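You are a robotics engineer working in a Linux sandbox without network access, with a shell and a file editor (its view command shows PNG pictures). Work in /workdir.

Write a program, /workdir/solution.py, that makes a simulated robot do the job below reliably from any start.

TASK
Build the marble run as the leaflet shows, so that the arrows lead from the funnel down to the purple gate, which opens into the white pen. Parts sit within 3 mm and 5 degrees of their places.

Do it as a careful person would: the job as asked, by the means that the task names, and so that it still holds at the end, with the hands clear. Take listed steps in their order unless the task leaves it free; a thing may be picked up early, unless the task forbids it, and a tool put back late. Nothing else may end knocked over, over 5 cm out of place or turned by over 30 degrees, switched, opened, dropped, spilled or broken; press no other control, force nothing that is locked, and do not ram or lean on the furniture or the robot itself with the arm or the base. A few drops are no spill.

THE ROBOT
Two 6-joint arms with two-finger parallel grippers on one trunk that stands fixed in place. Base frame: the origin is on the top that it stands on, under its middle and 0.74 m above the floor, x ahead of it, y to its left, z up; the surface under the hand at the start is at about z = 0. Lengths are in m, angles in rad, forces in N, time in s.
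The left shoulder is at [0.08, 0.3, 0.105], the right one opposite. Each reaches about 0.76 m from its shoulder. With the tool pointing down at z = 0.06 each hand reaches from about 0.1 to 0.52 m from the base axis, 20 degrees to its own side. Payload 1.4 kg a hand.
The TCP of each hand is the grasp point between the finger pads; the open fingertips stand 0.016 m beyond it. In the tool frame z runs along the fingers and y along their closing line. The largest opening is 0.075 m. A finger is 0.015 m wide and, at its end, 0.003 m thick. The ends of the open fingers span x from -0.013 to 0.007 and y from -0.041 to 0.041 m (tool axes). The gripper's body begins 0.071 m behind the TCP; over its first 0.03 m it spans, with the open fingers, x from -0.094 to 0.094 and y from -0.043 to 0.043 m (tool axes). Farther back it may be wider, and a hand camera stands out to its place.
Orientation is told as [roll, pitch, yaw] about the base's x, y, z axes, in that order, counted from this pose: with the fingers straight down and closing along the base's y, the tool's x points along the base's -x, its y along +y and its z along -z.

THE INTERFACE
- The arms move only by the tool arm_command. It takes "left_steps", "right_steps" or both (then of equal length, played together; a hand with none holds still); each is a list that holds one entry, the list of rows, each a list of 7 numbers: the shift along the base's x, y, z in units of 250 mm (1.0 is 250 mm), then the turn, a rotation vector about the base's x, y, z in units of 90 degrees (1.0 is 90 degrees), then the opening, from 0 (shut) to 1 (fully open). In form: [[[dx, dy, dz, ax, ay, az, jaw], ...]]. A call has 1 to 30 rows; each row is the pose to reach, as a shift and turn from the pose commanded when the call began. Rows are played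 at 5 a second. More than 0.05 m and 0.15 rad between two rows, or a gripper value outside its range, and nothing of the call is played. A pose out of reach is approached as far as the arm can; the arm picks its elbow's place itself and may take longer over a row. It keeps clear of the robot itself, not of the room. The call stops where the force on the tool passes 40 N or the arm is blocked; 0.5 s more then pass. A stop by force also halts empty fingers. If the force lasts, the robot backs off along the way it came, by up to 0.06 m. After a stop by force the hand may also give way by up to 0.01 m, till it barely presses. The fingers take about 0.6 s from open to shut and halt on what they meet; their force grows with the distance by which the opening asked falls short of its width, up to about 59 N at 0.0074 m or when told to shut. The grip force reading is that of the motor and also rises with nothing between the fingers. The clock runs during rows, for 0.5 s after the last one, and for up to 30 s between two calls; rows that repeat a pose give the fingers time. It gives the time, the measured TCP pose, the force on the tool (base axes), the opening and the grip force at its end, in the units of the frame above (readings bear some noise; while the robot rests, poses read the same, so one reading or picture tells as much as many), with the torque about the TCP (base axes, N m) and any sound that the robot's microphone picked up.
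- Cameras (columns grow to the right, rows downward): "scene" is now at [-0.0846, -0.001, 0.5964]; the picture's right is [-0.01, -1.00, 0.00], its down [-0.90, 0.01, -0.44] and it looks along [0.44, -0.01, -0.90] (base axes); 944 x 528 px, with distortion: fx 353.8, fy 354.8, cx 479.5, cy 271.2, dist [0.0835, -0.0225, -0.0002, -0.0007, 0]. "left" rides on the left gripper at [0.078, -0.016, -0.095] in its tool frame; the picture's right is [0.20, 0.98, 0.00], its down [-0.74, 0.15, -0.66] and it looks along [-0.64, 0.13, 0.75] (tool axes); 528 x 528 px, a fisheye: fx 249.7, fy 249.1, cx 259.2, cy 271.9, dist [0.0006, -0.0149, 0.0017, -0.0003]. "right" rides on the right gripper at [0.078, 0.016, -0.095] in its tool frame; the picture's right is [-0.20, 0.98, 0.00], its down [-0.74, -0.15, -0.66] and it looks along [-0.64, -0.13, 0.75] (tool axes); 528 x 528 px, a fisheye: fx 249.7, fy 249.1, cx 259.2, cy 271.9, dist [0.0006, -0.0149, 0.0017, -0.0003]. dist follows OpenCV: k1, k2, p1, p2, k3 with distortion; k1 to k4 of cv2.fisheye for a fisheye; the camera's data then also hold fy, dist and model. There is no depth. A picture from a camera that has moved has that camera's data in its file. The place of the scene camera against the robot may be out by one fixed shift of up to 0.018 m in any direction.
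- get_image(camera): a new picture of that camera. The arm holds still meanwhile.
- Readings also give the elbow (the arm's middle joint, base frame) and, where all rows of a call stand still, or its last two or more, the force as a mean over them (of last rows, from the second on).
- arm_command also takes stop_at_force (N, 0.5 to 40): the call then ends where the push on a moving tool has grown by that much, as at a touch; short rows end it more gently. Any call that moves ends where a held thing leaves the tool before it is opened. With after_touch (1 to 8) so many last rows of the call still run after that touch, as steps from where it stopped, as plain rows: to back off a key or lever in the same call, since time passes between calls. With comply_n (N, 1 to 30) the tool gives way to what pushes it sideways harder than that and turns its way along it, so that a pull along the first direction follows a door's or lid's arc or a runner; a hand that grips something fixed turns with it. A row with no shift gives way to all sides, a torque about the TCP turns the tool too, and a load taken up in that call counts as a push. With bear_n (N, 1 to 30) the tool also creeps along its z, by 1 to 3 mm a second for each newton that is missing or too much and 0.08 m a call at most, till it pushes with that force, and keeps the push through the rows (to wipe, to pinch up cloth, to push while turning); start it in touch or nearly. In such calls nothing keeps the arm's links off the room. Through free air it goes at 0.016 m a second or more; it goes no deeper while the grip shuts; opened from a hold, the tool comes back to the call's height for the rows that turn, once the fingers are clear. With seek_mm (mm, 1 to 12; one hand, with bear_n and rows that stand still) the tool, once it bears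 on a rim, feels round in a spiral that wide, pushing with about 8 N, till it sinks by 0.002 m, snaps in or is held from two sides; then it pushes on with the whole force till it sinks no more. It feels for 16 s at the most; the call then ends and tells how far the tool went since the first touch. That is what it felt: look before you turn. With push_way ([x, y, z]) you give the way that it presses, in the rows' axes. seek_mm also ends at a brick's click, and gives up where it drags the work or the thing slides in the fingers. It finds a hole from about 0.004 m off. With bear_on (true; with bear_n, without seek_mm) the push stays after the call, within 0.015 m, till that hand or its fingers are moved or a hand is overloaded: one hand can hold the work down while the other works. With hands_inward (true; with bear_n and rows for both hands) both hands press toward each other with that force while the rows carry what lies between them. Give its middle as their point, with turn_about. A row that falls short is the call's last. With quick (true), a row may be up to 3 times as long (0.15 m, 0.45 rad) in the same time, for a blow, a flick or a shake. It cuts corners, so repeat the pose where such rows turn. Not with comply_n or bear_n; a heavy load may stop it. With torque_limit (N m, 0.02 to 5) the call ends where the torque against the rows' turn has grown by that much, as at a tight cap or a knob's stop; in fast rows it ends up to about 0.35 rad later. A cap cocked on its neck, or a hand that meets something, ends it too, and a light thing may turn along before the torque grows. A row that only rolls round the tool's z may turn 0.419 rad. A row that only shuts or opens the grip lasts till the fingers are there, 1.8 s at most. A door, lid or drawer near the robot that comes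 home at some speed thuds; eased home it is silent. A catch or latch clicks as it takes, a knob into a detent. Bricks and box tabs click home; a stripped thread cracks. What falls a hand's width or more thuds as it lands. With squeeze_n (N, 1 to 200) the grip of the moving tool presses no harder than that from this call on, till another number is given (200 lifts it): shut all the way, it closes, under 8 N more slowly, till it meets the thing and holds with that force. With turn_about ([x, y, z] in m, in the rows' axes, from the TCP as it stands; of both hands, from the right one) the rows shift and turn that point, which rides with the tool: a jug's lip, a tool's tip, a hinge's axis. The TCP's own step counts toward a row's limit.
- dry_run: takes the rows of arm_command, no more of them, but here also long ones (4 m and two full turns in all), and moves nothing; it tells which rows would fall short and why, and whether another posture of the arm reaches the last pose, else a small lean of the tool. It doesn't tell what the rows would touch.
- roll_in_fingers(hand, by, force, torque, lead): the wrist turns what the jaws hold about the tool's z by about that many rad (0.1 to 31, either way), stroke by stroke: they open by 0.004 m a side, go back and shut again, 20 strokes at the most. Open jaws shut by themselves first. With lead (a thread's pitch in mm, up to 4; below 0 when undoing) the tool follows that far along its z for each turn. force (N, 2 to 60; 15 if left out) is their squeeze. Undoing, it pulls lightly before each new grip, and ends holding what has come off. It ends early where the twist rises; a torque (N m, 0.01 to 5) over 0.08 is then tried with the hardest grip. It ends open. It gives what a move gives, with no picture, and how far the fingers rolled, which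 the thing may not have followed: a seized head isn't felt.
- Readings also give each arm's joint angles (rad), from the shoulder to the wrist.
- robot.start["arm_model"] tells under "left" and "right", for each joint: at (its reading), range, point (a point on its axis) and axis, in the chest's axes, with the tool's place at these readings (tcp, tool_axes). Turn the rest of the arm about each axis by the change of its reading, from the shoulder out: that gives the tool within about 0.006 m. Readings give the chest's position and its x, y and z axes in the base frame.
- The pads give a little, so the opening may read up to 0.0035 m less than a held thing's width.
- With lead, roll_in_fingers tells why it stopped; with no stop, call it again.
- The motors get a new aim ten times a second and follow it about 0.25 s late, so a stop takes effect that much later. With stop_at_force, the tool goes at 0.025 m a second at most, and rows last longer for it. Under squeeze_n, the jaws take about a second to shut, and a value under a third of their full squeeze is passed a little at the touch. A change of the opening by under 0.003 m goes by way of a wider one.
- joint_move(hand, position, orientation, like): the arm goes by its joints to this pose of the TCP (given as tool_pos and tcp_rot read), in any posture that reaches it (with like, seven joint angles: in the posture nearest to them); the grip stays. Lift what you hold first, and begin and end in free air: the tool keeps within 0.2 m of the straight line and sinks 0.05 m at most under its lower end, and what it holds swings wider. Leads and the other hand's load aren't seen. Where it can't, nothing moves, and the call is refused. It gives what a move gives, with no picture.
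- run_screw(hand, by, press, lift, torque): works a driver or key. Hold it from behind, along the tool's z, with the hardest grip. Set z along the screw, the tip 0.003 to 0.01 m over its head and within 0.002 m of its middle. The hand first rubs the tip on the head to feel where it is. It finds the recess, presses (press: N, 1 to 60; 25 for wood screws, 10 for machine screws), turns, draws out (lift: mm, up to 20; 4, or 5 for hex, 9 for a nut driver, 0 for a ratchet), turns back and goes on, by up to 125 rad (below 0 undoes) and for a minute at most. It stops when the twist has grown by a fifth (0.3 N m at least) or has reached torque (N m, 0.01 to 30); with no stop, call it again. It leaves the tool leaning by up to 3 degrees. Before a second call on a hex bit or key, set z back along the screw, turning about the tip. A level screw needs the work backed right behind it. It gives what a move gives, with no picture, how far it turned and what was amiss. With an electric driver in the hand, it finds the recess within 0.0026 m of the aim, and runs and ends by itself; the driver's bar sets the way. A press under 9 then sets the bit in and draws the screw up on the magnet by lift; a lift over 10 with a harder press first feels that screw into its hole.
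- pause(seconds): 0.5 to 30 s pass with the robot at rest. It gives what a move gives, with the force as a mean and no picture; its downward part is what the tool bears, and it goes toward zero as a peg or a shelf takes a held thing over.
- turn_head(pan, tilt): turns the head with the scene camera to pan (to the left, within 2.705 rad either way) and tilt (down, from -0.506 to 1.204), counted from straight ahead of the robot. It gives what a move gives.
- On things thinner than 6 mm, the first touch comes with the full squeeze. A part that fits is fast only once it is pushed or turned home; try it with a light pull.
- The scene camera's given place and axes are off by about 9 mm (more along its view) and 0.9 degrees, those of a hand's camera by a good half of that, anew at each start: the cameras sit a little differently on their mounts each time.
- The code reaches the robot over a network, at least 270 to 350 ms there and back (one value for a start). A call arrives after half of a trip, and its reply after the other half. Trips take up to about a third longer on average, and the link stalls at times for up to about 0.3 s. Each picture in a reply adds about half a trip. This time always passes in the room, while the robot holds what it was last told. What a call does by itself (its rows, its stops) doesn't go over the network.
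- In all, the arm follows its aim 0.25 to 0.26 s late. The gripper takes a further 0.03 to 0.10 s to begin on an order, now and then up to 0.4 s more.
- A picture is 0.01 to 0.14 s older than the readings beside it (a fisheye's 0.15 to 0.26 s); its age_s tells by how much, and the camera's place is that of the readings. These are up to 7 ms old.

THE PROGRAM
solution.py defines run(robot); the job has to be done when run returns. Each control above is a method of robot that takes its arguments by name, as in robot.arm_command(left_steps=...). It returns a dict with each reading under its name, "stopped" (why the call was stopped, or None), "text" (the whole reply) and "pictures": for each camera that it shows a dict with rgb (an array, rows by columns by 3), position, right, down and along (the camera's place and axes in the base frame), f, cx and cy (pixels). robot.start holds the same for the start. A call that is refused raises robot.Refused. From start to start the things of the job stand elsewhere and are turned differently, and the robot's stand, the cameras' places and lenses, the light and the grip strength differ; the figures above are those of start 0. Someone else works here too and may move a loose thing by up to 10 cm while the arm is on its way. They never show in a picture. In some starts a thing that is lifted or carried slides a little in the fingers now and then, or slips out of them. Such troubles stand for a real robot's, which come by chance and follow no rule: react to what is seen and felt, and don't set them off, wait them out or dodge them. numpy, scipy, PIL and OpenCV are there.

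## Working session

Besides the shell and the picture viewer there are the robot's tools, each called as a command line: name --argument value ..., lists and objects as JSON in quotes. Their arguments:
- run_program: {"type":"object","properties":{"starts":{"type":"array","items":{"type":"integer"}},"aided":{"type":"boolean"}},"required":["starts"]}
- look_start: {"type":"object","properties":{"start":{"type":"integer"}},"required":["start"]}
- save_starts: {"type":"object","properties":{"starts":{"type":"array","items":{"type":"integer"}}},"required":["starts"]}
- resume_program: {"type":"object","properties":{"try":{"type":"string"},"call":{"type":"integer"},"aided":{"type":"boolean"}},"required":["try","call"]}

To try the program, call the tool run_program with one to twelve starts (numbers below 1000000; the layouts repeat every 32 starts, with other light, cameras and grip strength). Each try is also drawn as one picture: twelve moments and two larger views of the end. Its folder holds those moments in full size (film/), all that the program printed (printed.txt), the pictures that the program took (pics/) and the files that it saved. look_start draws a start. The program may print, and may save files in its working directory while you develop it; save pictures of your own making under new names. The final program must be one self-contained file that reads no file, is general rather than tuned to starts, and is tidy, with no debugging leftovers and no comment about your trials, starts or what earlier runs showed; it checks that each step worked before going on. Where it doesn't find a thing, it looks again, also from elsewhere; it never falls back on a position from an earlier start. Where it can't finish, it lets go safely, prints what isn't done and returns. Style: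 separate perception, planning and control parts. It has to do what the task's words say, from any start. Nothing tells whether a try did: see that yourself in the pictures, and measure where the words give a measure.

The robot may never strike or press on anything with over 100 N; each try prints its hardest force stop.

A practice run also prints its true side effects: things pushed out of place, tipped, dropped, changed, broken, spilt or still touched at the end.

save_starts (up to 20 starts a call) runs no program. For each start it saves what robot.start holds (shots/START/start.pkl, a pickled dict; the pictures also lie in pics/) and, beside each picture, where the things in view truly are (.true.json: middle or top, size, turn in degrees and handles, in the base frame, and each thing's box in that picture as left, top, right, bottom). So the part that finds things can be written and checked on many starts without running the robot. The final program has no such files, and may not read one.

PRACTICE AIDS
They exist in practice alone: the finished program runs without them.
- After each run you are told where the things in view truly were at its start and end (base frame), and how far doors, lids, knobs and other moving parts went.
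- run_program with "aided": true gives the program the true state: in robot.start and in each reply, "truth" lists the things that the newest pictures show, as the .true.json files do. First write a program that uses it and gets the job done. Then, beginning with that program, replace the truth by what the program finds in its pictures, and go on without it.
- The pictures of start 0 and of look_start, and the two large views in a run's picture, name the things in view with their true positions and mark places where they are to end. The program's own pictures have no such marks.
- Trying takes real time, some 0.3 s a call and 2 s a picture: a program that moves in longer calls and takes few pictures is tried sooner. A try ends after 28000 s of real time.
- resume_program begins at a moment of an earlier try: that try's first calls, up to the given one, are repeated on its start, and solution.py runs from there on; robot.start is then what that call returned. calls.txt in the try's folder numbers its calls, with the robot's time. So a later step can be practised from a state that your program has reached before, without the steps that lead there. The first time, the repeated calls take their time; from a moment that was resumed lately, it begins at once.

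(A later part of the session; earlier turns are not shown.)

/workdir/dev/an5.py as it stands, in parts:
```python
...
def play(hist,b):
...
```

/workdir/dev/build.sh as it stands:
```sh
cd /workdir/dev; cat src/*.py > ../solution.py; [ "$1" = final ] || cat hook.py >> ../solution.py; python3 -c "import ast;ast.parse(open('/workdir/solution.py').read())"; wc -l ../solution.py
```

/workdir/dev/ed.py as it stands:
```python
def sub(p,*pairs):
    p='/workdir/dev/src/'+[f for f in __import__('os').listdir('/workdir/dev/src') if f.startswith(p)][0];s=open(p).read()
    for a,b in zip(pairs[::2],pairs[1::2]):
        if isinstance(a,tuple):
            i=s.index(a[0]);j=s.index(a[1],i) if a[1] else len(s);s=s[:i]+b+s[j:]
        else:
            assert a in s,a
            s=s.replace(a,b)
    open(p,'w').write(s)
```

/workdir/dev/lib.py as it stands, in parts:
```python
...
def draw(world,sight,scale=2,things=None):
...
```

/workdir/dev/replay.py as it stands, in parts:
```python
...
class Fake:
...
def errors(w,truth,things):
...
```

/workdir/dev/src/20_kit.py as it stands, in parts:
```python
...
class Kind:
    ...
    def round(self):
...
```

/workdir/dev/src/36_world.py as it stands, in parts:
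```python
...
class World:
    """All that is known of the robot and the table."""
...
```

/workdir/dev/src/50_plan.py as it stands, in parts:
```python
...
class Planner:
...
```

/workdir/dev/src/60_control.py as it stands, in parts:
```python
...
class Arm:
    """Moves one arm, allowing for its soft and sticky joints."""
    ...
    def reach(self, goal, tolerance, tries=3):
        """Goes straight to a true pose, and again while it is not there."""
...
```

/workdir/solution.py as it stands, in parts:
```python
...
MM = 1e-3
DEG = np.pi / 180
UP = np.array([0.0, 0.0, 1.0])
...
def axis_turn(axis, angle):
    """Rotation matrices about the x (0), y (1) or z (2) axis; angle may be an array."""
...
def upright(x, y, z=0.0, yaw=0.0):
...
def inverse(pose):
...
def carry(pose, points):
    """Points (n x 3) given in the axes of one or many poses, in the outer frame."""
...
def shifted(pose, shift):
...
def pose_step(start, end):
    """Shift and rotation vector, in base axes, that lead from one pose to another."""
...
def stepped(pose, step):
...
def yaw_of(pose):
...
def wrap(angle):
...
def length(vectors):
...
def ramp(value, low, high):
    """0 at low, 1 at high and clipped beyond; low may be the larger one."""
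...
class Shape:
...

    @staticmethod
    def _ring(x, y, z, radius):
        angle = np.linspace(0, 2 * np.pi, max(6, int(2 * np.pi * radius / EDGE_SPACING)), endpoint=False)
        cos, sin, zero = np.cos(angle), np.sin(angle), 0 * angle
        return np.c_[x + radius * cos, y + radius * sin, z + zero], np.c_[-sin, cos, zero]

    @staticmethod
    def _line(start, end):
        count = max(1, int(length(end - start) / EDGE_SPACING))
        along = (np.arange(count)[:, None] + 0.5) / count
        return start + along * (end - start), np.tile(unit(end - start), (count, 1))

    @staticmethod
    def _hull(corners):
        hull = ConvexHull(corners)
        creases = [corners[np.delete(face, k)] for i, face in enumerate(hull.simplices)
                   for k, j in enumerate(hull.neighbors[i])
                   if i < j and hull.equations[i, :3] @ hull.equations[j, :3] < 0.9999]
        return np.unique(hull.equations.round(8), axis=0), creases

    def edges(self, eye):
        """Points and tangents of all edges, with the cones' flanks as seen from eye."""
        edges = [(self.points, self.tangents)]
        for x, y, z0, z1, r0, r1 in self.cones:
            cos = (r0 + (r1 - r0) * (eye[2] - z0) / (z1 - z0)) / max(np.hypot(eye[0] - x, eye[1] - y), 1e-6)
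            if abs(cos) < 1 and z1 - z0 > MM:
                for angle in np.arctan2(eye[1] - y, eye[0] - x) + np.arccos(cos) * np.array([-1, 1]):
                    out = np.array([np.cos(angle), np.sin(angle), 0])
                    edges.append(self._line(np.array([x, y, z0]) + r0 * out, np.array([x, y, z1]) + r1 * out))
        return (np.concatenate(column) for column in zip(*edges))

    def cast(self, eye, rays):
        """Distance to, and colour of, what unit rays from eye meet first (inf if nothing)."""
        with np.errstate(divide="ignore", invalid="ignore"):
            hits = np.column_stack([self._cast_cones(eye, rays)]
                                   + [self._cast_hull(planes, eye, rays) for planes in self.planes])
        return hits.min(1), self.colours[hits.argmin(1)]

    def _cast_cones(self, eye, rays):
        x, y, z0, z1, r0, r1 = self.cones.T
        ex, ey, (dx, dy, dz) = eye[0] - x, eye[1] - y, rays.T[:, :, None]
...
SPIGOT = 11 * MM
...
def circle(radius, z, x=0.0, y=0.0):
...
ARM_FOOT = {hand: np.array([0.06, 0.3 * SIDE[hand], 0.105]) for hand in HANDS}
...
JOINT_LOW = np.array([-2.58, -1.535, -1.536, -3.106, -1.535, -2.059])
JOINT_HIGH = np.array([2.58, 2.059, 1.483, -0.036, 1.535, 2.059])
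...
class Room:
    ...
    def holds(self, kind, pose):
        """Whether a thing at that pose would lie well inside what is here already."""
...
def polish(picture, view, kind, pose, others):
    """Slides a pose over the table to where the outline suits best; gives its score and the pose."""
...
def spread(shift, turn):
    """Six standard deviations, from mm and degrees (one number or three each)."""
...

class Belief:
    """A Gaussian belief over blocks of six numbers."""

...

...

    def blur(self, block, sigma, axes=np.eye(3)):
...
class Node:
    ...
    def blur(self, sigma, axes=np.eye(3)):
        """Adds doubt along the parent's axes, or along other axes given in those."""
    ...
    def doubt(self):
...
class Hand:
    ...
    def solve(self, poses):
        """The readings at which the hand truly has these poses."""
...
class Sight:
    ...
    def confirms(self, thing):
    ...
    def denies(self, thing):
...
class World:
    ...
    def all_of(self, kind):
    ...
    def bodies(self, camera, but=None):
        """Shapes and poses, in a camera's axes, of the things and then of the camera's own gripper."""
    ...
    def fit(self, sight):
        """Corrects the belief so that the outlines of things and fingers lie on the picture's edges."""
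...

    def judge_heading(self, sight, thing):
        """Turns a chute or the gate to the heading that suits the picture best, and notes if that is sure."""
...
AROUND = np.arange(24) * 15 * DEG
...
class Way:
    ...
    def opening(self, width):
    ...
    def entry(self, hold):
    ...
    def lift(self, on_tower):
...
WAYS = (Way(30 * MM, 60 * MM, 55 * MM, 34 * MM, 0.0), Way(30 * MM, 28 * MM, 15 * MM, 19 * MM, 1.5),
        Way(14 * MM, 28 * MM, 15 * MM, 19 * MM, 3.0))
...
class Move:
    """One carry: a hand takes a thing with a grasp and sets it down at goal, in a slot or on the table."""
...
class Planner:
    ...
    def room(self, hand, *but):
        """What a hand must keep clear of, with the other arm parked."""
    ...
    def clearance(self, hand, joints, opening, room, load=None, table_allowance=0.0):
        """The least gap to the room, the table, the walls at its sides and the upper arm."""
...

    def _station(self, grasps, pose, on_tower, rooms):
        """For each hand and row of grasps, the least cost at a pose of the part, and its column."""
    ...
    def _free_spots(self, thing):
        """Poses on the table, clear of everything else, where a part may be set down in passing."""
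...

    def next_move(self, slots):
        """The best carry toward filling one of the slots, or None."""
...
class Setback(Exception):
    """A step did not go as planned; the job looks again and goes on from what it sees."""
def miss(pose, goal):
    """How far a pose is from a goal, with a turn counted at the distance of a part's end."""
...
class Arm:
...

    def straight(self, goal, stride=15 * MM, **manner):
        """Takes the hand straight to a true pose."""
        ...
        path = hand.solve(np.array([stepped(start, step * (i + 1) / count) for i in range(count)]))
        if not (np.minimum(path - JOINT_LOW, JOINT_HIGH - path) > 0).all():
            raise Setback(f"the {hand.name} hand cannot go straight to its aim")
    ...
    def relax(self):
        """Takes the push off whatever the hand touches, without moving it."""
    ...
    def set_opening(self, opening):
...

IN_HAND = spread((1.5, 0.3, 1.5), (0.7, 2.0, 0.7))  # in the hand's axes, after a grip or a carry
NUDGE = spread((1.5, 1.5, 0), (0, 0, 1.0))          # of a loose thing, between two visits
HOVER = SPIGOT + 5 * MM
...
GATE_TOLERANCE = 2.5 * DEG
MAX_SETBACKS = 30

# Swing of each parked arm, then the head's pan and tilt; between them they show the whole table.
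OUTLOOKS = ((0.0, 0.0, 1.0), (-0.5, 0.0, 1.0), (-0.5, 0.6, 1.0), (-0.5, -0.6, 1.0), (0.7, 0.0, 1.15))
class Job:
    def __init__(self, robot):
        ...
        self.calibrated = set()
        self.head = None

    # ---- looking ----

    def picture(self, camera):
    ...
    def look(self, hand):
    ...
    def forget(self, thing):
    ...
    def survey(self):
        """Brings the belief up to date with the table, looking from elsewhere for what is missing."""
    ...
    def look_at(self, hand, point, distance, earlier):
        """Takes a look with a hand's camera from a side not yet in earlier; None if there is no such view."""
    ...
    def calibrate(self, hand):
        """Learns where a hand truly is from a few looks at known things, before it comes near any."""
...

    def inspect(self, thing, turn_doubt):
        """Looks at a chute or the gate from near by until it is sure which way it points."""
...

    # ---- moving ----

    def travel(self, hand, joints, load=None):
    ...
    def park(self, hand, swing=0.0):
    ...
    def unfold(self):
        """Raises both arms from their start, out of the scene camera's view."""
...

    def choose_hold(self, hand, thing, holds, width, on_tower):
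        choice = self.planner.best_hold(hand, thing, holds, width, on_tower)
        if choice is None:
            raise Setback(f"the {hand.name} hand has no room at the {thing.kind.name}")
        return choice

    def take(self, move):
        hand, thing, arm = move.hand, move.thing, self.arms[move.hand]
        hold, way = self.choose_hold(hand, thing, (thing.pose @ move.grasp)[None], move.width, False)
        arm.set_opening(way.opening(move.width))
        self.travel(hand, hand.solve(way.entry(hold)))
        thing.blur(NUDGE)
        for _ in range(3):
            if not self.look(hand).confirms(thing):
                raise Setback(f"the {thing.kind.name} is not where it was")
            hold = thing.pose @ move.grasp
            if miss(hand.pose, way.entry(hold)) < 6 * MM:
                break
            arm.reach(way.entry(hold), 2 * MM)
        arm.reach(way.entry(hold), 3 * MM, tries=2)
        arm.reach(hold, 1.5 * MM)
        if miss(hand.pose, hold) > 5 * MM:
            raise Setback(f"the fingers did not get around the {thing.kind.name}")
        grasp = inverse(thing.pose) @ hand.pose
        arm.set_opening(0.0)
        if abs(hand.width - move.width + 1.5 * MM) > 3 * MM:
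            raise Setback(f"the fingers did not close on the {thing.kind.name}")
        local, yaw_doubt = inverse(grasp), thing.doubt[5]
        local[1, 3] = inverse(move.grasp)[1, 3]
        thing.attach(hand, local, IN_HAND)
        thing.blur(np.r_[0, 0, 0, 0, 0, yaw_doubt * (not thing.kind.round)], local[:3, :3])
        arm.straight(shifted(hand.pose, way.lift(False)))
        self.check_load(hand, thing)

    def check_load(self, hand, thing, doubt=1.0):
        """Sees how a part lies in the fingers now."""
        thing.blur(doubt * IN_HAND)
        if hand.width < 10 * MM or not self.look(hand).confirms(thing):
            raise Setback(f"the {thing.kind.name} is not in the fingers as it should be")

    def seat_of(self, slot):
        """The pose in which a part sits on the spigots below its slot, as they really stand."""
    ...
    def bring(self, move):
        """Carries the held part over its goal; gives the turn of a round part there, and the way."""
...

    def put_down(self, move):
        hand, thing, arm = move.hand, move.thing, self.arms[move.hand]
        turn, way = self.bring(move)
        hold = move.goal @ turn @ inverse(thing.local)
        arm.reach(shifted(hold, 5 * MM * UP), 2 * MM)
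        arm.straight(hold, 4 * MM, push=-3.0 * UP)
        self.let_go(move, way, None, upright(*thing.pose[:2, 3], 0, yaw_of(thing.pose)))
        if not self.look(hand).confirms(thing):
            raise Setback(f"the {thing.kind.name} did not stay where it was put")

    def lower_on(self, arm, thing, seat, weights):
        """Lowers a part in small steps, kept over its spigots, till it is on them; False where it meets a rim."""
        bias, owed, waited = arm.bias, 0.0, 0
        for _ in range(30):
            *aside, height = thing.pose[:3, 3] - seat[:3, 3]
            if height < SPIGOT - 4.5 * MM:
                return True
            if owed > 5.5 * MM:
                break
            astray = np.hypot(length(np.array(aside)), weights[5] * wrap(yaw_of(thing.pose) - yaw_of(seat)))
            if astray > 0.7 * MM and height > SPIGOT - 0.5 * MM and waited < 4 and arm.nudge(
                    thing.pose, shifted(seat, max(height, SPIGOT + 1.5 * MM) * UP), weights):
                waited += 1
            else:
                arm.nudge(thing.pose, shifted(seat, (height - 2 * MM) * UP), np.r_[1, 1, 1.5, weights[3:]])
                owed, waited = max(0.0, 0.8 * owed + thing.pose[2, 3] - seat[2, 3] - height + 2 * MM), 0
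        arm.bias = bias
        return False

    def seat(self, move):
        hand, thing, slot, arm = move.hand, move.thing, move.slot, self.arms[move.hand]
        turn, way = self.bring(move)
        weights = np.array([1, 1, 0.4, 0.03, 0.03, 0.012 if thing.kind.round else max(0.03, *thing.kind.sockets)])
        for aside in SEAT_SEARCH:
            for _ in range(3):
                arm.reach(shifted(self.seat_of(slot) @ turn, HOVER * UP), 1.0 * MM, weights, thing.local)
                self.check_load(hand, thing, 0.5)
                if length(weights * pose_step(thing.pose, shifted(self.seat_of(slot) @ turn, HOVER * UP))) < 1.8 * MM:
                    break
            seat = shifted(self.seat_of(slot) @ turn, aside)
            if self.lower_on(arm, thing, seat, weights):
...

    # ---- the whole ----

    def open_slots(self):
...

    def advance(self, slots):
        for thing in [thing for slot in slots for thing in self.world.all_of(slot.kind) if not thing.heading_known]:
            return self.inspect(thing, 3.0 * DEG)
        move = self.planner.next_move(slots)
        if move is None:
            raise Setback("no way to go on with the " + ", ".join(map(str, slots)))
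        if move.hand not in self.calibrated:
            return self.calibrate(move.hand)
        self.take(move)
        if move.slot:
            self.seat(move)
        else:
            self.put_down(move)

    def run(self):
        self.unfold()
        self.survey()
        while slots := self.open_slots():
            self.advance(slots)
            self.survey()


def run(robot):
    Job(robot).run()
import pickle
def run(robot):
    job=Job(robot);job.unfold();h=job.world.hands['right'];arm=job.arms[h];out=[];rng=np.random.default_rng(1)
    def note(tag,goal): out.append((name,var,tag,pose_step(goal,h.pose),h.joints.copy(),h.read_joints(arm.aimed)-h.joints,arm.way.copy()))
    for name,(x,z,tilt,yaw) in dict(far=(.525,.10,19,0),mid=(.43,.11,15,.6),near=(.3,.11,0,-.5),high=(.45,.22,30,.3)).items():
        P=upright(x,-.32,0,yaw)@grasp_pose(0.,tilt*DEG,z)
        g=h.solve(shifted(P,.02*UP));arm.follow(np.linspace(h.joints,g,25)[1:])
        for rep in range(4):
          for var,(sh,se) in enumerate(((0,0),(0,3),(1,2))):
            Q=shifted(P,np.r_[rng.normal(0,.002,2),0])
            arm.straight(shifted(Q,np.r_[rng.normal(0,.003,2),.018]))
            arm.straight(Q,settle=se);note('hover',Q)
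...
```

```bash
cd /workdir/dev; cp -r src /workdir/dev/src_bak_0; cat > /tmp/e1.py <<'EOF'
import sys;sys.path.insert(0,'/workdir/dev')
from ed import sub
sub('60',
('    def straight(self, goal','        if not (np.minimum(path'),
'''    def straight(self, *goals, stride=15 * MM, push=np.zeros(3)):
        """Takes the hand in straight lines through some true poses."""
        hand, poses = self.hand, []
        for start, goal in zip((hand.pose, *goals), goals):
            step, count = pose_step(start, goal), 1 + int(miss(start, goal) / stride)
            poses += [stepped(start, step * (i + 1) / count) for i in range(count)]
        path = hand.solve(np.array(poses))
''')
sub('50',
('    @staticmethod\n    def posture_cost','    def _station'),
'''    @staticmethod
    def posture_cost(joints, leeway=0.0):
        """Grows near the joints' limits, at full stretch and with a wrist bent aside; inf beyond."""
        margin = np.minimum(joints - JOINT_LOW, JOINT_HIGH - joints).min(-1)
        elbow, aside, roll = joints[..., 2], joints[..., 4], joints[..., 5]
        cost = 2.5 * ramp(margin, 0.25, 0.05) ** 2 + 3 * ramp(elbow, -0.6, -1.15) ** 2 + 0.8 * aside ** 2 + 0.08 * roll ** 2
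        within = (margin > 0.06 - 0.04 * leeway) & (elbow > -1.15 - 0.08 * leeway) & (np.abs(aside) < 1.1 + 0.1 * leeway)
        return np.where(within, cost, np.inf)

    def _rate_way(self, hand, holds, width, way, on_tower, room, leeway):
        entries = way.entry(holds)
        joints = hand.solve(np.stack([holds, (holds + entries) / 2, entries, shifted(holds, way.lift(on_tower))]))
        costs = self.posture_cost(joints, leeway).max(0) + way.cost
        usable = np.isfinite(costs)
        if usable.any():
            gaps = self.clearance(hand, joints[:, usable], way.opening(width), room, table_allowance=13 * MM).min(0)
            costs[usable] += np.where(gaps > (2 - 2.5 * leeway) * MM, 5 * ramp(gaps, 18 * MM, 2 * MM) ** 2, np.inf)
        return costs

    def rate(self, hand, holds, width, on_tower, room, leeway=0.0):
        """The cost of each hand pose as a place to take or leave a part, and the best of the WAYS there.

        Plans keep some reserve to the limits; a leeway of 1 gives it up.
        """
        costs, ways = np.full(holds.shape[:-2], np.inf), np.zeros(holds.shape[:-2], int)
        least = self.posture_cost(hand.solve(holds), leeway)
        for index, way in enumerate(WAYS):
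            worth = least + way.cost < costs
            if worth.any():
                trial = self._rate_way(hand, holds[worth], width, way, on_tower, room, leeway)
                ways[worth] = np.where(trial < costs[worth], index, ways[worth])
                costs[worth] = np.minimum(trial, costs[worth])
        for failed_hand, failed in self.failures:
            alike = (length(holds[..., :3, 3] - failed[:3, 3]) < 12 * MM) & (
                np.abs(holds[..., :3, :3] - failed[:3, :3]).max((-1, -2)) < 0.3)
            costs += 2.0 * (alike & (failed_hand is hand))
        return costs, ways

    def best_hold(self, hand, thing, holds, width, on_tower):
        """Of some hand poses at a part, the best with its way, or None; the first is preferred."""
        costs, ways = self.rate(hand, holds, width, on_tower, self.room(hand, thing), leeway=1.0)
        best = (costs + 0.4 * (np.arange(len(costs)) > 0)).argmin()
        return (holds[best], WAYS[ways[best]]) if np.isfinite(costs[best]) else None

''',
'    def next_move(self, slots):',
'''    def unloading(self, hand, thing):
        """The carry that sets a held part down on the table as it is held."""
        spots, costs = self._free_spots(thing)
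        if thing.kind.round:
            spots, costs = (spots[:, None] @ upright(0, 0, 0, AROUND)).reshape(-1, 4, 4), np.repeat(costs, len(AROUND))
        grasp = inverse(thing.local)
        costs = costs + self.rate(hand, spots @ grasp, hand.width, False, self.room(hand, thing))[0]
        return Move(hand, thing, grasp, hand.width + 1.5 * MM, spots[costs.argmin()], None, costs.min())

    def next_move(self, slots):''')
sub('36','    def judge_heading(self',
'''    def follow_slide(self, sight, thing):
        """Moves a held part along the finger pads to where the picture shows it, if it has slid there."""
        hand, camera = thing.parent, sight.camera
        pads = hand.pose[:3, :3] @ axis_turn(0, np.pi / 2)
        score, pose, before = polish(sight.picture, inverse(camera.pose), thing.kind, thing.pose,
                                     self.bodies(camera, thing), pads, turns=4)
        if score > before + 0.12:
            thing.attach(hand, inverse(hand.pose) @ pose, IN_HAND)

    def judge_heading(self''',
'''class Belief:''',
'''IN_HAND = spread((1.5, 0.3, 1.5), (0.7, 2.0, 0.7))  # of a held part, in the hand's axes, after a grip or a carry
NUDGE = spread((1.5, 1.5, 0), (0, 0, 1.0))          # of a loose thing, between two visits


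class Belief:''')
sub('70',
('IN_HAND = ','# Swing of each'),
'''HOVER = SPIGOT + 7 * MM
SEATING_PUSH = -6.0 * UP
SEAT_SEARCH = MM * np.array([(0, 0, 0), (0, 0, 0)] + circle(1.6, 0)[::2])
GAP_TOLERANCE = 2.5 * MM
GATE_TOLERANCE = 2.5 * DEG
MAX_SETBACKS = 30

''',
"        self.head = None\n\n","        self.head = None\n        self.way_out = None  # hand, opening and run that lead off the part that the fingers are at\n\n",
('    def inspect(self','    # ---- moving'),
'''    def inspect(self, hand, thing, turn_doubt):
        """Looks at a chute or the gate from near by until it is sure which way it points."""
        point, earlier = thing.pose[:3, 3] + 20 * MM * UP, []
        for _ in range(5):
            if thing.heading_known and thing.doubt[5] < turn_doubt:
                break
            thing.blur(NUDGE * (thing.parent is None))
            sight = self.look_at(hand, point, 0.06, earlier)
            if sight is None or sight.denies(thing):
                raise Setback(f"the {thing.kind.name} is not to be seen where it was")
            self.world.judge_heading(sight, thing)
            self.world.fit(sight)
        thing.heading_known = True

''',
('    def choose_hold','    def seat_of'),
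'''    def choose_hold(self, hand, thing, holds, width, on_tower):
        choice = self.planner.best_hold(hand, thing, holds, width, on_tower)
        if choice is None:
            raise Setback(f"the {hand.name} hand has no room at the {thing.kind.name}")
        return choice

    def take(self, move):
        hand, thing, arm = move.hand, move.thing, self.arms[move.hand]
        hold, way = self.choose_hold(hand, thing, (thing.pose @ move.grasp)[None], move.width, False)
        arm.set_opening(way.opening(move.width))
        self.travel(hand, hand.solve(way.entry(hold)))
        thing.blur(NUDGE)
        for _ in range(3):
            if not self.look(hand).confirms(thing):
                raise Setback(f"the {thing.kind.name} is not where it was")
            hold = thing.pose @ move.grasp
            if miss(hand.pose, way.entry(hold)) < 6 * MM:
                break
            arm.reach(way.entry(hold), 2 * MM)
        arm.reach(way.entry(hold), 3 * MM, tries=2)
        self.way_out = hand, arm.opening, way
        arm.reach(hold, 1.5 * MM)
        if miss(hand.pose, hold) > 5 * MM:
            raise Setback(f"the fingers did not get around the {thing.kind.name}")
        grasp = inverse(thing.pose) @ hand.pose
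        arm.set_opening(0.0)
        if abs(hand.width - move.width + 1.5 * MM) > 3 * MM:
            raise Setback(f"the fingers did not close on the {thing.kind.name}")
        local, yaw_doubt = inverse(grasp), thing.doubt[5]
        local[1, 3] = inverse(move.grasp)[1, 3]
        thing.attach(hand, local, IN_HAND)
        thing.blur(np.r_[0, 0, 0, 0, 0, yaw_doubt * (not thing.kind.round)], local[:3, :3])
        self.way_out = None
        arm.straight(shifted(hand.pose, way.lift(False)))
        self.check_load(hand, thing)

    def check_load(self, hand, thing, doubt=1.0):
        """Sees how a part lies in the fingers now."""
        thing.blur(doubt * IN_HAND)
        sight = self.picture(hand.name)
        if hand.width < 10 * MM:
            raise Setback(f"the {thing.kind.name} has slipped out of the fingers")
        self.world.follow_slide(sight, thing)
        if not self.world.fit(sight).confirms(thing):
            raise Setback(f"the {thing.kind.name} is not in the fingers as it should be")

''',
('    def put_down','    # ---- the whole'),
'''    def put_down(self, move):
        hand, thing, arm = move.hand, move.thing, self.arms[move.hand]
        turn, way = self.bring(move)
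        hold = move.goal @ turn @ inverse(thing.local)
        arm.reach(shifted(hold, 5 * MM * UP), 2 * MM)
        arm.straight(hold, stride=4 * MM, push=-3.0 * UP)
        self.let_go(move, way, upright(*thing.pose[:2, 3], 0, yaw_of(thing.pose)))
        if not self.look(hand).confirms(thing):
            raise Setback(f"the {thing.kind.name} did not stay where it was put")

    def lower_on(self, move, turn, aside):
        """One try at putting the held part on its spigots; gives how far aside it came down if it meets a rim."""
        hand, thing, slot, arm = move.hand, move.thing, move.slot, self.arms[move.hand]

        def hold(height, aside=0.0):
            return shifted(self.seat_of(slot) @ turn, aside + height * UP) @ inverse(thing.local)

        for _ in range(3):
            arm.straight(hold(HOVER), stride=5 * MM)
            self.check_load(hand, thing, 0.5)
            if miss(hand.pose, hold(HOVER)) < 4 * MM:
                break
        arm.straight(hold(SPIGOT + 1.5 * MM, aside), hold(2 * MM, aside), stride=2.2 * MM)
        if self.gap_under(thing, slot) < 7 * MM:
            arm.straight(hold(0.0), stride=4 * MM, push=SEATING_PUSH)
        arm.relax()
        thing.blur(0.7 * IN_HAND)
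        self.look(hand)
        if self.gap_under(thing, slot) < 4.5 * MM:
            return None
        astray = (thing.pose[:3, 3] - self.seat_of(slot)[:3, 3] - aside) * [1, 1, 0]
        arm.straight(shifted(hand.pose, (hold(HOVER + 8 * MM) - hand.pose)[2, 3] * UP), stride=6 * MM)
        return astray

    def seat(self, move):
        turn, way = self.bring(move)
        trim = np.zeros(3)
        for aside in SEAT_SEARCH:
            astray = self.lower_on(move, turn, aside + trim)
            if astray is None:
                break
            trim = np.clip(0.5 * (trim - astray), -1.5 * MM, 1.5 * MM)
        else:
            raise Setback(f"the {move.thing.kind.name} would not go on to its spigot")
        self.let_go(move, way, self.settled(move.thing, move.slot))
        self.check_seat(move.hand, move.thing, move.slot)

    def gap_under(self, thing, slot):
        sockets = np.array([[x, 0, 0] for x in thing.kind.sockets])
        return (carry(thing.pose, sockets) - carry(self.seat_of(slot), sockets))[:, 2].max()

    def settled(self, thing, slot):
        """The pose of a part that sits fully on its spigots; on a single one it may have any turn."""
        seat = self.seat_of(slot)
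        return seat if len(slot.pegs) == 2 else upright(*seat[:3, 3], yaw_of(thing.pose))

    def let_go(self, move, way, pose):
        hand, arm = move.hand, self.arms[move.hand]
        arm.relax()
        move.thing.attach(None, pose, 1.5 * NUDGE)
        self.way_out = hand, way.opening(move.width), way
        self.back_off()

    def back_off(self):
        (hand, opening, way), self.way_out = self.way_out, None
        self.arms[hand].set_opening(opening)
        self.arms[hand].straight(way.entry(hand.pose))

    def check_seat(self, hand, thing, slot):
        """Measures how a part sits that has been let go; unless it sits right, it stays a loose one."""
        board, turnable = self.world.board, bool(thing.kind.headings) and len(slot.pegs) == 1

        def attach(sigma):
            thing.attach(board, inverse(board.pose) @ self.settled(thing, slot), sigma)

        try:
            attach(spread((0.7, 0.7, 2.0), (1.0, 1.0, 3.0 if turnable else 0.3)))
            board.blur(spread((0.5, 0.5, 0), (0, 0, 0.2)))
            if self.look(hand).denies(thing):
                raise Setback(f"the {thing.kind.name} did not stay in its place")
            if self.gap_under(thing, slot) > GAP_TOLERANCE:
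                raise Setback(f"the {thing.kind.name} does not sit down fully")
            if turnable:
                self.inspect(hand, thing, 0.8 * DEG)
                if abs(wrap(yaw_of(thing.pose) - yaw_of(board.pose @ slot.on_board))) > GATE_TOLERANCE:
                    raise Setback(f"the {thing.kind.name} is not turned right")
        except Setback:
            thing.attach(None, thing.pose, spread(1.0, 0.7))
            raise
        attach(spread(0.3, (0.3, 0.3, 1.0 if turnable else 0.15)))
        slot.part = thing

    def withdraw(self):
        """Gets both hands empty and away from the work, whatever they were doing."""
        if self.way_out:
            self.back_off()
        for thing in [thing for thing in self.world.things if isinstance(thing.parent, Hand)]:
            hand = thing.parent
            if hand.width < 10 * MM:
                self.forget(thing)
            else:
                self.put_down(self.planner.unloading(hand, thing))
        for hand in self.arms:
            self.park(hand)

''',
('    def advance',None),
'''    def advance(self, slots):
        for thing in [thing for slot in slots for thing in self.world.all_of(slot.kind) if not thing.heading_known]:
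            hand = min(self.arms, key=lambda hand: abs(length(thing.pose[:3, 3] - ARM_FOOT[hand.name]) - 0.3))
            self.calibrate(hand)
            return self.inspect(hand, thing, 3.0 * DEG)
        move = self.planner.next_move(slots)
        if move is None:
            raise Setback("no way to go on with the " + ", ".join(map(str, slots)))
        if move.hand not in self.calibrated:
            return self.calibrate(move.hand)
        self.take(move)
        if move.slot:
            self.seat(move)
        else:
            self.put_down(move)

    def run(self):
        self.unfold()
        setbacks = 0
        while setbacks < MAX_SETBACKS:
            try:
                self.withdraw()
                self.survey()
                if not self.open_slots():
                    return print("The marble run is built.")
                self.advance(self.open_slots())
            except (Setback, self.robot.Refused) as setback:
                print(f"Setback: {setback}.")
                setbacks += 1
        print("Not done:", ", ".join(str(slot) for slot in self.slots if slot.part is None))


def run(robot):
    Job(robot).run()
''')
sub('70','MAX_SETBACKS = 30','MAX_SETBACKS = 8')
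EOF
python3 /tmp/e1.py; bash build.sh; python3 -m pyflakes ../solution.py 2>/dev/null | head; python3 replay.py 12_0 0 60 2>&1 | tail -15
```

```text
2013 ../solution.py
8 s survey  | n 15 err [-14.5   5.8  -0.5] 
10 r look_at tub:0.91[-6.2  1.6 -0.6] blu:0.96[-6.   1.6 -0.6]180 | n 6 err [-6.2  1.2 -0.4] 
12 r look_at boa:0.80[-6.7  1.  -0. ]-1 tub:0.92[-6.2  2.1 -0.6] | n 8 err [-7.2  1.6 -0.5] 
14 r look_at yel:0.83[-8.6  2.  -0.6]180 tub:0.94[-8.   2.6 -0.6] | n 5 err [-7.7  1.8 -0.5] weak boa:0.18
16 r look_at blu:0.85[-7.4  2.5 -0.6]179 roo:0.70[-8.2  1.9 -0.8] | n 6 err [-7.3  1.5 -0.5] 
18 r look_at gat:0.81[-2.8 -1.2 -0.6]-100 blu:0.90[-7.   2.1 -0.6]180 | n 6 err [-5.8  0.9 -0.6] 
   heading gate 33 True 7.0
18 r advance gat:0.85[-6.7  2.6 -0.6]-0 blu:0.90[-7.   2.1 -0.6]180 | n 6 err [-6.5  1.6 -0.6] 
20 s run  | n 15 err [-5.7  1.2 -0.5] 
22 r take tub:0.86[-6.9  1.7 -0.6] blu:0.87[-6.8  1.7 -0.6]180 | n 7 err [-7.   1.  -0.4] 
26 r take tub:0.80[-7.3  1.7 -0.4] roo:0.76[-7.4  1.1 -0.8] | n 6 err [-7.1  1.2 -0.4] 
28 r bring tub:0.66[-6.1  0.8 -0. ] boa:0.83[-5.8  0.8  0. ]-1 | n 6 err [-6.   0.8 -0.4] 
30 r lower_on tub:0.62[-5.7  0.7 -0.4] boa:0.88[-5.8  0.8  0. ]-1 | n 6 err [-5.9  0.8 -0.5] 
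diverges at 33: get_image vs arm_command
```

run_program --starts '[0,2,3,5,6,7]' --aided true

```text
start 0: the program ran to its end; ended at 442 s after 217 calls; force stops 0; side effects: mr blue is still touched; picture: runs/016_start0/film.png
truly, at the start (base frame, m): marble run board middle [0.409, 0.011, 0.016], turned -90.0 degrees; purple gate middle [0.108, -0.06, 0.025], turned 97.0 degrees; blue chute middle [0.23, -0.31, 0.025], turned -85.0 degrees; green chute middle [0.481, 0.296, 0.025], turned -90.0 degrees; yellow chute middle [0.427, -0.27, 0.025], turned -99.0 degrees; red chute middle [0.369, 0.327, 0.025], turned -83.0 degrees; tower tube middle [0.252, 0.074, 0.025], turned -151.0 degrees; tower tube middle [0.232, 0.314, 0.025], turned -108.0 degrees; tower tube middle [0.3, 0.188, 0.025], turned -142.0 degrees; tower tube middle [0.281, 0.525, 0.025], turned -119.0 degrees; tower tube middle [0.333, -0.289, 0.025], turned 19.0 degrees; tower tube middle [0.584, -0.241, 0.025], turned 7.0 degrees; marble funnel middle [0.368, -0.533, 0.021], turned 22.0 degrees; tower roof middle [0.424, 0.513, 0.021], turned 10.0 degrees; tower roof middle [0.309, -0.374, 0.021], turned -176.0 degrees; marble middle [0.629, -0.33, 0.012], turned -90.0 degrees
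truly, at the end (base frame, m): marble run board middle [0.409, 0.011, 0.016], turned -90.0 degrees; purple gate middle [0.351, 0.018, 0.046], turned -89.0 degrees; blue chute middle [0.222, -0.309, 0.025], turned -93.0 degrees; green chute middle [0.481, 0.296, 0.025], turned -90.0 degrees; yellow chute middle [0.427, -0.27, 0.025], turned -99.0 degrees; red chute middle [0.369, 0.327, 0.025], turned -83.0 degrees; tower tube middle [0.467, 0.088, 0.084], turned -135.0 degrees; tower tube middle [0.232, 0.314, 0.025], turned -108.0 degrees; tower tube middle [0.365, 0.185, 0.025], turned -142.0 degrees; tower tube middle [0.467, 0.088, 0.046], turned 165.0 degrees; tower tube middle [0.467, -0.047, 0.046], turned 49.0 degrees; tower tube middle [0.584, -0.241, 0.025], turned 7.0 degrees; marble funnel middle [0.368, -0.533, 0.021], turned 22.0 degrees; tower roof middle [0.424, 0.513, 0.021], turned 10.0 degrees; tower roof middle [0.309, -0.374, 0.021], turned -176.0 degrees; marble middle [0.629, -0.33, 0.012], turned -90.0 degrees
The tube is no longer where it was.
Setback: the fingers did not close on the blue chute.
Setback: the fingers did not close on the blue chute.
Setback: the fingers did not close on the blue chute.
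Setback: the fingers did not close on the blue chute.
Setback: the fingers did not close on the blue chute.
Setback: the fingers did not close on the blue chute.
Setback: the fingers did not close on the blue chute.
Setback: the fingers did not close on the blue chute.
Not done: blue chute on B-C in storey 2, green chute on A-B in storey 3, tube on C in storey 3, yellow chute on C-A in storey 4, tube on B in storey 4, red chute on B-C in storey 5, tube on A in storey 5, roof on A in storey 6, roof on C in storey 6, funnel on B in storey 6
cpu 41

start 2: the program ran to its end; ended at 794 s after 426 calls; force stops 0; side effects: none; picture: runs/016_start2/film.png
truly, at the start (base frame, m): marble run board middle [0.245, 0.018, 0.016], turned 17.0 degrees; purple gate middle [0.238, -0.493, 0.025], turned 70.0 degrees; blue chute middle [0.352, -0.286, 0.025], turned 102.0 degrees; green chute middle [0.433, -0.003, 0.025], turned -91.0 degrees; yellow chute middle [0.451, -0.223, 0.025], turned -104.0 degrees; red chute middle [0.359, 0.265, 0.025], turned 85.0 degrees; tower tube middle [0.177, 0.238, 0.025], turned -118.0 degrees; tower tube middle [0.5, 0.355, 0.025], turned -145.0 degrees; tower tube middle [0.275, 0.193, 0.025], turned -20.0 degrees; tower tube middle [0.555, 0.209, 0.025], turned 91.0 degrees; tower tube middle [0.533, -0.397, 0.025], turned 152.0 degrees; tower tube middle [0.431, -0.423, 0.025], turned 162.0 degrees; marble funnel middle [0.478, -0.541, 0.021], turned -161.0 degrees; tower roof middle [0.251, 0.325, 0.021], turned 160.0 degrees; tower roof middle [0.238, -0.271, 0.021], turned -38.0 degrees; marble middle [0.629, -0.38, 0.012], turned -90.0 degrees
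truly, at the end (base frame, m): marble run board middle [0.245, 0.018, 0.016], turned 17.0 degrees; purple gate middle [0.256, -0.04, 0.046], turned 17.0 degrees; blue chute middle [0.268, 0.025, 0.084], turned -103.0 degrees; green chute middle [0.218, 0.071, 0.122], turned 17.0 degrees; yellow chute middle [0.203, 0.006, 0.16], turned 137.0 degrees; red chute middle [0.268, 0.025, 0.198], turned -103.0 degrees; tower tube middle [0.154, 0.052, 0.198], turned -103.0 degrees; tower tube middle [0.253, -0.041, 0.122], turned 142.0 degrees; tower tube middle [0.283, 0.091, 0.046], turned -36.0 degrees; tower tube middle [0.283, 0.091, 0.16], turned 94.0 degrees; tower tube middle [0.154, 0.052, 0.084], turned -116.0 degrees; tower tube middle [0.154, 0.052, 0.046], turned -106.0 degrees; marble funnel middle [0.283, 0.091, 0.232], turned -71.0 degrees; tower roof middle [0.154, 0.052, 0.232], turned 41.0 degrees; tower roof middle [0.253, -0.041, 0.232], turned -45.0 degrees
The marble run is built.
cpu 78

start 3: the program ran to its end; ended at 946 s after 484 calls; force stops 0; side effects: none; picture: runs/016_start3/film.png
truly, at the start (base frame, m): marble run board middle [0.334, -0.177, 0.016], turned 76.0 degrees; purple gate middle [0.215, -0.538, 0.025], turned -126.0 degrees; blue chute middle [0.308, -0.464, 0.025], turned 82.0 degrees; green chute middle [0.395, 0.08, 0.025], turned -87.0 degrees; yellow chute middle [0.262, -0.694, 0.025], turned 97.0 degrees; red chute middle [0.307, 0.121, 0.025], turned 88.0 degrees; tower tube middle [0.159, -0.051, 0.025], turned -45.0 degrees; tower tube middle [0.384, 0.321, 0.025], turned -160.0 degrees; tower tube middle [0.508, 0.097, 0.025], turned 32.0 degrees; tower tube middle [0.194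, 0.118, 0.025], turned 16.0 degrees; tower tube middle [0.448, -0.48, 0.025], turned -69.0 degrees; tower tube middle [0.392, -0.377, 0.025], turned 3.0 degrees; marble funnel middle [0.056, -0.558, 0.021], turned -93.0 degrees; tower roof middle [0.469, 0.254, 0.021], turned 57.0 degrees; tower roof middle [0.381, -0.652, 0.021], turned -146.0 degrees; marble run leaflet middle [0.57, -0.19, 0.133], turned -90.0 degrees
truly, at the end (base frame, m): marble run board middle [0.334, -0.177, 0.016], turned 76.0 degrees; purple gate middle [0.389, -0.198, 0.046], turned 75.0 degrees; blue chute middle [0.339, -0.154, 0.084], turned -44.0 degrees; green chute middle [0.274, -0.173, 0.122], turned 76.0 degrees; yellow chute middle [0.323, -0.22, 0.16], turned -164.0 degrees; red chute middle [0.34, -0.154, 0.198], turned -44.0 degrees; tower tube middle [0.291, -0.107, 0.046], turned -75.0 degrees; tower tube middle [0.291, -0.108, 0.16], turned 140.0 degrees; tower tube middle [0.259, -0.239, 0.198], turned 32.0 degrees; tower tube middle [0.258, -0.238, 0.084], turned -44.0 degrees; tower tube middle [0.388, -0.201, 0.122], turned -38.0 degrees; tower tube middle [0.259, -0.238, 0.046], turned 32.0 degrees; tower roof middle [0.259, -0.239, 0.232], turned -2.0 degrees; tower roof middle [0.388, -0.201, 0.232], turned -101.0 degrees; marble run leaflet middle [0.57, -0.19, 0.133], turned -90.0 degrees
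Setback: the gate is not turned right.
Setback: no way to go on with the funnel on B in storey 6.
Setback: no way to go on with the funnel on B in storey 6.
Setback: no way to go on with the funnel on B in storey 6.
Setback: no way to go on with the funnel on B in storey 6.
Setback: no way to go on with the funnel on B in storey 6.
Setback: no way to go on with the funnel on B in storey 6.
Setback: no way to go on with the funnel on B in storey 6.
Not done: funnel on B in storey 6
cpu 154

start 5: the program ran to its end; ended at 855 s after 454 calls; force stops 0; side effects: none; picture: runs/016_start5/film.png
truly, at the start (base frame, m): marble run board middle [0.213, -0.057, 0.016], turned -180.0 degrees; purple gate middle [0.434, -0.206, 0.025], turned 86.0 degrees; blue chute middle [0.326, -0.263, 0.025], turned 84.0 degrees; green chute middle [0.422, 0.132, 0.025], turned 89.0 degrees; yellow chute middle [0.422, -0.071, 0.025], turned -107.0 degrees; red chute middle [0.429, 0.281, 0.025], turned 167.0 degrees; tower tube middle [0.27, 0.218, 0.025], turned 17.0 degrees; tower tube middle [0.095, 0.163, 0.025], turned 107.0 degrees; tower tube middle [0.343, 0.18, 0.025], turned 69.0 degrees; tower tube middle [0.262, 0.307, 0.025], turned 128.0 degrees; tower tube middle [0.22, -0.265, 0.025], turned 52.0 degrees; tower tube middle [0.219, -0.384, 0.025], turned -11.0 degrees; marble funnel middle [0.415, -0.48, 0.021], turned -118.0 degrees; tower roof middle [0.345, 0.492, 0.021], turned 137.0 degrees; tower roof middle [0.442, -0.332, 0.021], turned 97.0 degrees; marble middle [0.629, -0.38, 0.012], turned -90.0 degrees
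truly, at the end (base frame, m): marble run board middle [0.213, -0.057, 0.016], turned -180.0 degrees; purple gate middle [0.219, 0.002, 0.046], turned -180.0 degrees; blue chute middle [0.189, -0.057, 0.084], turned 60.0 degrees; green chute middle [0.223, -0.115, 0.122], turned -180.0 degrees; yellow chute middle [0.256, -0.057, 0.16], turned -60.0 degrees; red chute middle [0.188, -0.058, 0.198], turned 60.0 degrees; tower tube middle [0.222, 0.002, 0.122], turned -43.0 degrees; tower tube middle [0.29, -0.116, 0.198], turned 4.0 degrees; tower tube middle [0.29, -0.115, 0.084], turned 25.0 degrees; tower tube middle [0.155, -0.116, 0.16], turned 23.0 degrees; tower tube middle [0.291, -0.115, 0.046], turned 98.0 degrees; tower tube middle [0.156, -0.115, 0.046], turned 94.0 degrees; marble funnel middle [0.155, -0.116, 0.232], turned -27.0 degrees; tower roof middle [0.222, 0.001, 0.232], turned 34.0 degrees; tower roof middle [0.29, -0.116, 0.232], turned 127.0 degrees
Setback: the right arm stopped short: out of reach.
Setback: the right arm stopped short: out of reach.
Setback: the right arm stopped short: out of reach.
The marble run is built.
cpu 80

start 6: the program ran to its end; ended at 736 s after 392 calls; force stops 0; side effects: none; picture: runs/016_start6/film.png
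truly, at the start (base frame, m): marble run board middle [0.356, -0.107, 0.016], turned -96.0 degrees; purple gate middle [0.243, -0.287, 0.025], turned -110.0 degrees; blue chute middle [0.377, -0.392, 0.025], turned 90.0 degrees; green chute middle [0.573, 0.227, 0.025], turned 69.0 degrees; yellow chute middle [0.453, -0.4, 0.025], turned -90.0 degrees; red chute middle [0.332, 0.125, 0.025], turned 83.0 degrees; tower tube middle [0.187, -0.039, 0.025], turned 42.0 degrees; tower tube middle [0.462, 0.089, 0.025], turned 109.0 degrees; tower tube middle [0.428, 0.307, 0.025], turned -95.0 degrees; tower tube middle [0.191, 0.035, 0.025], turned -81.0 degrees; tower tube middle [0.453, -0.554, 0.025], turned -54.0 degrees; tower tube middle [0.194, -0.591, 0.025], turned 78.0 degrees; marble funnel middle [0.167, -0.479, 0.021], turned 138.0 degrees; tower roof middle [0.236, 0.184, 0.021], turned 79.0 degrees; tower roof middle [0.276, -0.443, 0.021], turned 171.0 degrees; marble run leaflet middle [0.614, -0.155, 0.133], turned -91.0 degrees
truly, at the end (base frame, m): marble run board middle [0.356, -0.107, 0.016], turned -96.0 degrees; purple gate middle [0.298, -0.095, 0.046], turned -96.0 degrees; blue chute middle [0.352, -0.13, 0.084], turned 144.0 degrees; green chute middle [0.414, -0.103, 0.122], turned -96.0 degrees; yellow chute middle [0.359, -0.063, 0.16], turned 24.0 degrees; red chute middle [0.352, -0.13, 0.198], turned 144.0 degrees; tower tube middle [0.408, -0.17, 0.046], turned 7.0 degrees; tower tube middle [0.407, -0.17, 0.16], turned 88.0 degrees; tower tube middle [0.421, -0.036, 0.198], turned -147.0 degrees; tower tube middle [0.298, -0.091, 0.122], turned -101.0 degrees; tower tube middle [0.421, -0.035, 0.046], turned 16.0 degrees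; tower tube middle [0.421, -0.035, 0.084], turned 178.0 degrees; marble funnel middle [0.406, -0.17, 0.232], turned -107.0 degrees; tower roof middle [0.421, -0.036, 0.232], turned 71.0 degrees; tower roof middle [0.297, -0.091, 0.232], turned -103.0 degrees
The marble run is built.
cpu 77

start 7: the program ran to its end; ended at 744 s after 406 calls; force stops 0; side effects: none; picture: runs/016_start7/film.png
truly, at the start (base frame, m): marble run board middle [0.382, -0.044, 0.016], turned -82.0 degrees; purple gate middle [0.208, -0.395, 0.025], turned 46.0 degrees; blue chute middle [0.396, -0.297, 0.025], turned -86.0 degrees; green chute middle [0.451, 0.256, 0.025], turned 12.0 degrees; yellow chute middle [0.18, -0.151, 0.025], turned 108.0 degrees; red chute middle [0.409, 0.467, 0.025], turned 176.0 degrees; tower tube middle [0.218, 0.048, 0.025], turned -34.0 degrees; tower tube middle [0.404, 0.376, 0.025], turned 42.0 degrees; tower tube middle [0.24, 0.302, 0.025], turned -162.0 degrees; tower tube middle [0.263, 0.445, 0.025], turned -79.0 degrees; tower tube middle [0.301, -0.449, 0.025], turned 98.0 degrees; tower tube middle [0.313, -0.299, 0.025], turned -138.0 degrees; marble funnel middle [0.458, -0.578, 0.021], turned 178.0 degrees; tower roof middle [0.171, 0.189, 0.021], turned -109.0 degrees; tower roof middle [0.536, -0.475, 0.021], turned 89.0 degrees; marble middle [0.629, -0.38, 0.012], turned -90.0 degrees
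truly, at the end (base frame, m): marble run board middle [0.382, -0.044, 0.016], turned -82.0 degrees; purple gate middle [0.323, -0.046, 0.046], turned -83.0 degrees; blue chute middle [0.385, -0.068, 0.084], turned 158.0 degrees; green chute middle [0.439, -0.027, 0.122], turned -82.0 degrees; yellow chute middle [0.377, -0.001, 0.16], turned 38.0 degrees; red chute middle [0.386, -0.067, 0.198], turned 158.0 degrees; tower tube middle [0.43, 0.041, 0.046], turned -11.0 degrees; tower tube middle [0.43, 0.04, 0.084], turned -12.0 degrees; tower tube middle [0.448, -0.093, 0.16], turned 146.0 degrees; tower tube middle [0.43, 0.04, 0.198], turned -171.0 degrees; tower tube middle [0.323, -0.042, 0.122], turned -178.0 degrees; tower tube middle [0.448, -0.094, 0.046], turned -101.0 degrees; marble funnel middle [0.448, -0.093, 0.232], turned -115.0 degrees; tower roof middle [0.171, 0.189, 0.021], turned -109.0 degrees; tower roof middle [0.536, -0.475, 0.021], turned 89.0 degrees
Setback: the right arm stopped short: out of reach.
Setback: the right arm stopped short: out of reach.
Setback: the right arm stopped short: out of reach.
Setback: the right arm stopped short: out of reach.
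Setback: the right arm stopped short: out of reach.
Setback: the right arm stopped short: out of reach.
Setback: the right arm stopped short: out of reach.
Setback: the right arm stopped short: out of reach.
Not done: roof on A in storey 6, roof on C in storey 6
cpu 66
```

```bash
cd /workdir/dev; cat > t5.py <<'EOF'
"""t5.py RUN lo hi: timeline of arm moves, looks and setbacks"""
from replay import *
import builtins
run,lo,hi=sys.argv[1],int(sys.argv[2]),int(sys.argv[3]);D='-d' in sys.argv
r=Fake(run);job=Job(r);w=job.world;play=Arm._play
def who(): 
    f=[];k=2
    while len(f)<2:
        n=sys._getframe(k).f_code.co_name;k+=1
        if n not in('follow','straight','reach','look','p2','fit2','travel'): f.append(n)
        if n=='run': break
    return '/'.join(f)
def p2(self,aims):
    try: play(self,aims)
    finally:
        if r.i>=lo and r.i<=hi and '-l' not in sys.argv:
            h=self.hand;o=self.readings
            print(r.i,h.name[0],who(),len(aims),'P',h.pose[:3,3]/MM,'F',np.round(o[h.name+'_force']),'q',h.joints.round(2).tolist() if '-q' in sys.argv else '','w%.1f'%(h.width/MM),o['stopped'] or '',[l[:200] for l in o['text'].split('\n') if any(x in l for x in('sound','heard','reach','meet','thud'))] or '')
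    if r.i>hi: raise End
Arm._play=p2
fit=World.fit
def fit2(self,s):
    if r.i>hi: raise End
    fit(self,s)
    if r.i>=lo:
        cam=[k for k,v in w.cameras.items() if v is s.camera][0]
        if cam!='scene':
            near=sorted([t for t in s.shown if s.shown[t]>0],key=lambda t:length(t.pose[:3,3]-s.camera.parent.pose[:3,3]))[:2]
            e={t:(d,y) for t,d,y in errors(w,r.truth,near)}
            print(r.i,'  look',who(),' '.join(f"{t.kind.name[:3]}:{s.support[t]:.2f}/{s.shown[t]}"+(f"{e[t][0]}{e[t][1]:.0f}" if t in e else '') for t in near))
        else: print(r.i,'  scene',len(w.things),' '.join(f"{t.kind.name[:3]}:{s.support[t]:.2f}/{s.shown[t]}" for t in s.shown if s.support[t]<.5 and s.shown[t]>5))
        if D: cv2.imwrite(f'/workdir/v/r{r.i}.jpg',draw(w,s,2))
    return s
World.fit=fit2
nm=Planner.next_move
def nm2(self,slots):
    m=nm(self,slots)
    if r.i>=lo and m: print(r.i,'MOVE',m.hand.name,m.thing.kind.name,m.thing.pose[:3,3]/MM,'->',m.slot or m.goal[:3,3]/MM,'tilt %.0f cost %.1f'%(np.arctan2(m.grasp[2,0],m.grasp[2,2])/DEG,m.cost))
    return m
Planner.next_move=nm2
si=Setback.__init__
def si2(self,*a): si(self,*a);builtins.print(r.i,'SETBACK',*a)
Setback.__init__=si2
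_p=print
def print(*a,**k):
    if not str(a[0]).startswith('Setback'): _p(*a,**k)
np.set_printoptions(precision=1)
try: job.run()
except End as e: print('end',e)
EOF
python3 t5.py 16_0 999 999 | head -4 & python3 t5.py 16_7 999 999 | head -3; wait
```

```text
The tube is no longer where it was.
158 SETBACK the fingers did not close on the blue chute
Setback: the fingers did not close on the blue chute.
166 SETBACK the fingers did not close on the blue chute
347 SETBACK the right arm stopped short: out of reach
Setback: the right arm stopped short: out of reach.
356 SETBACK the right arm stopped short: out of reach
```

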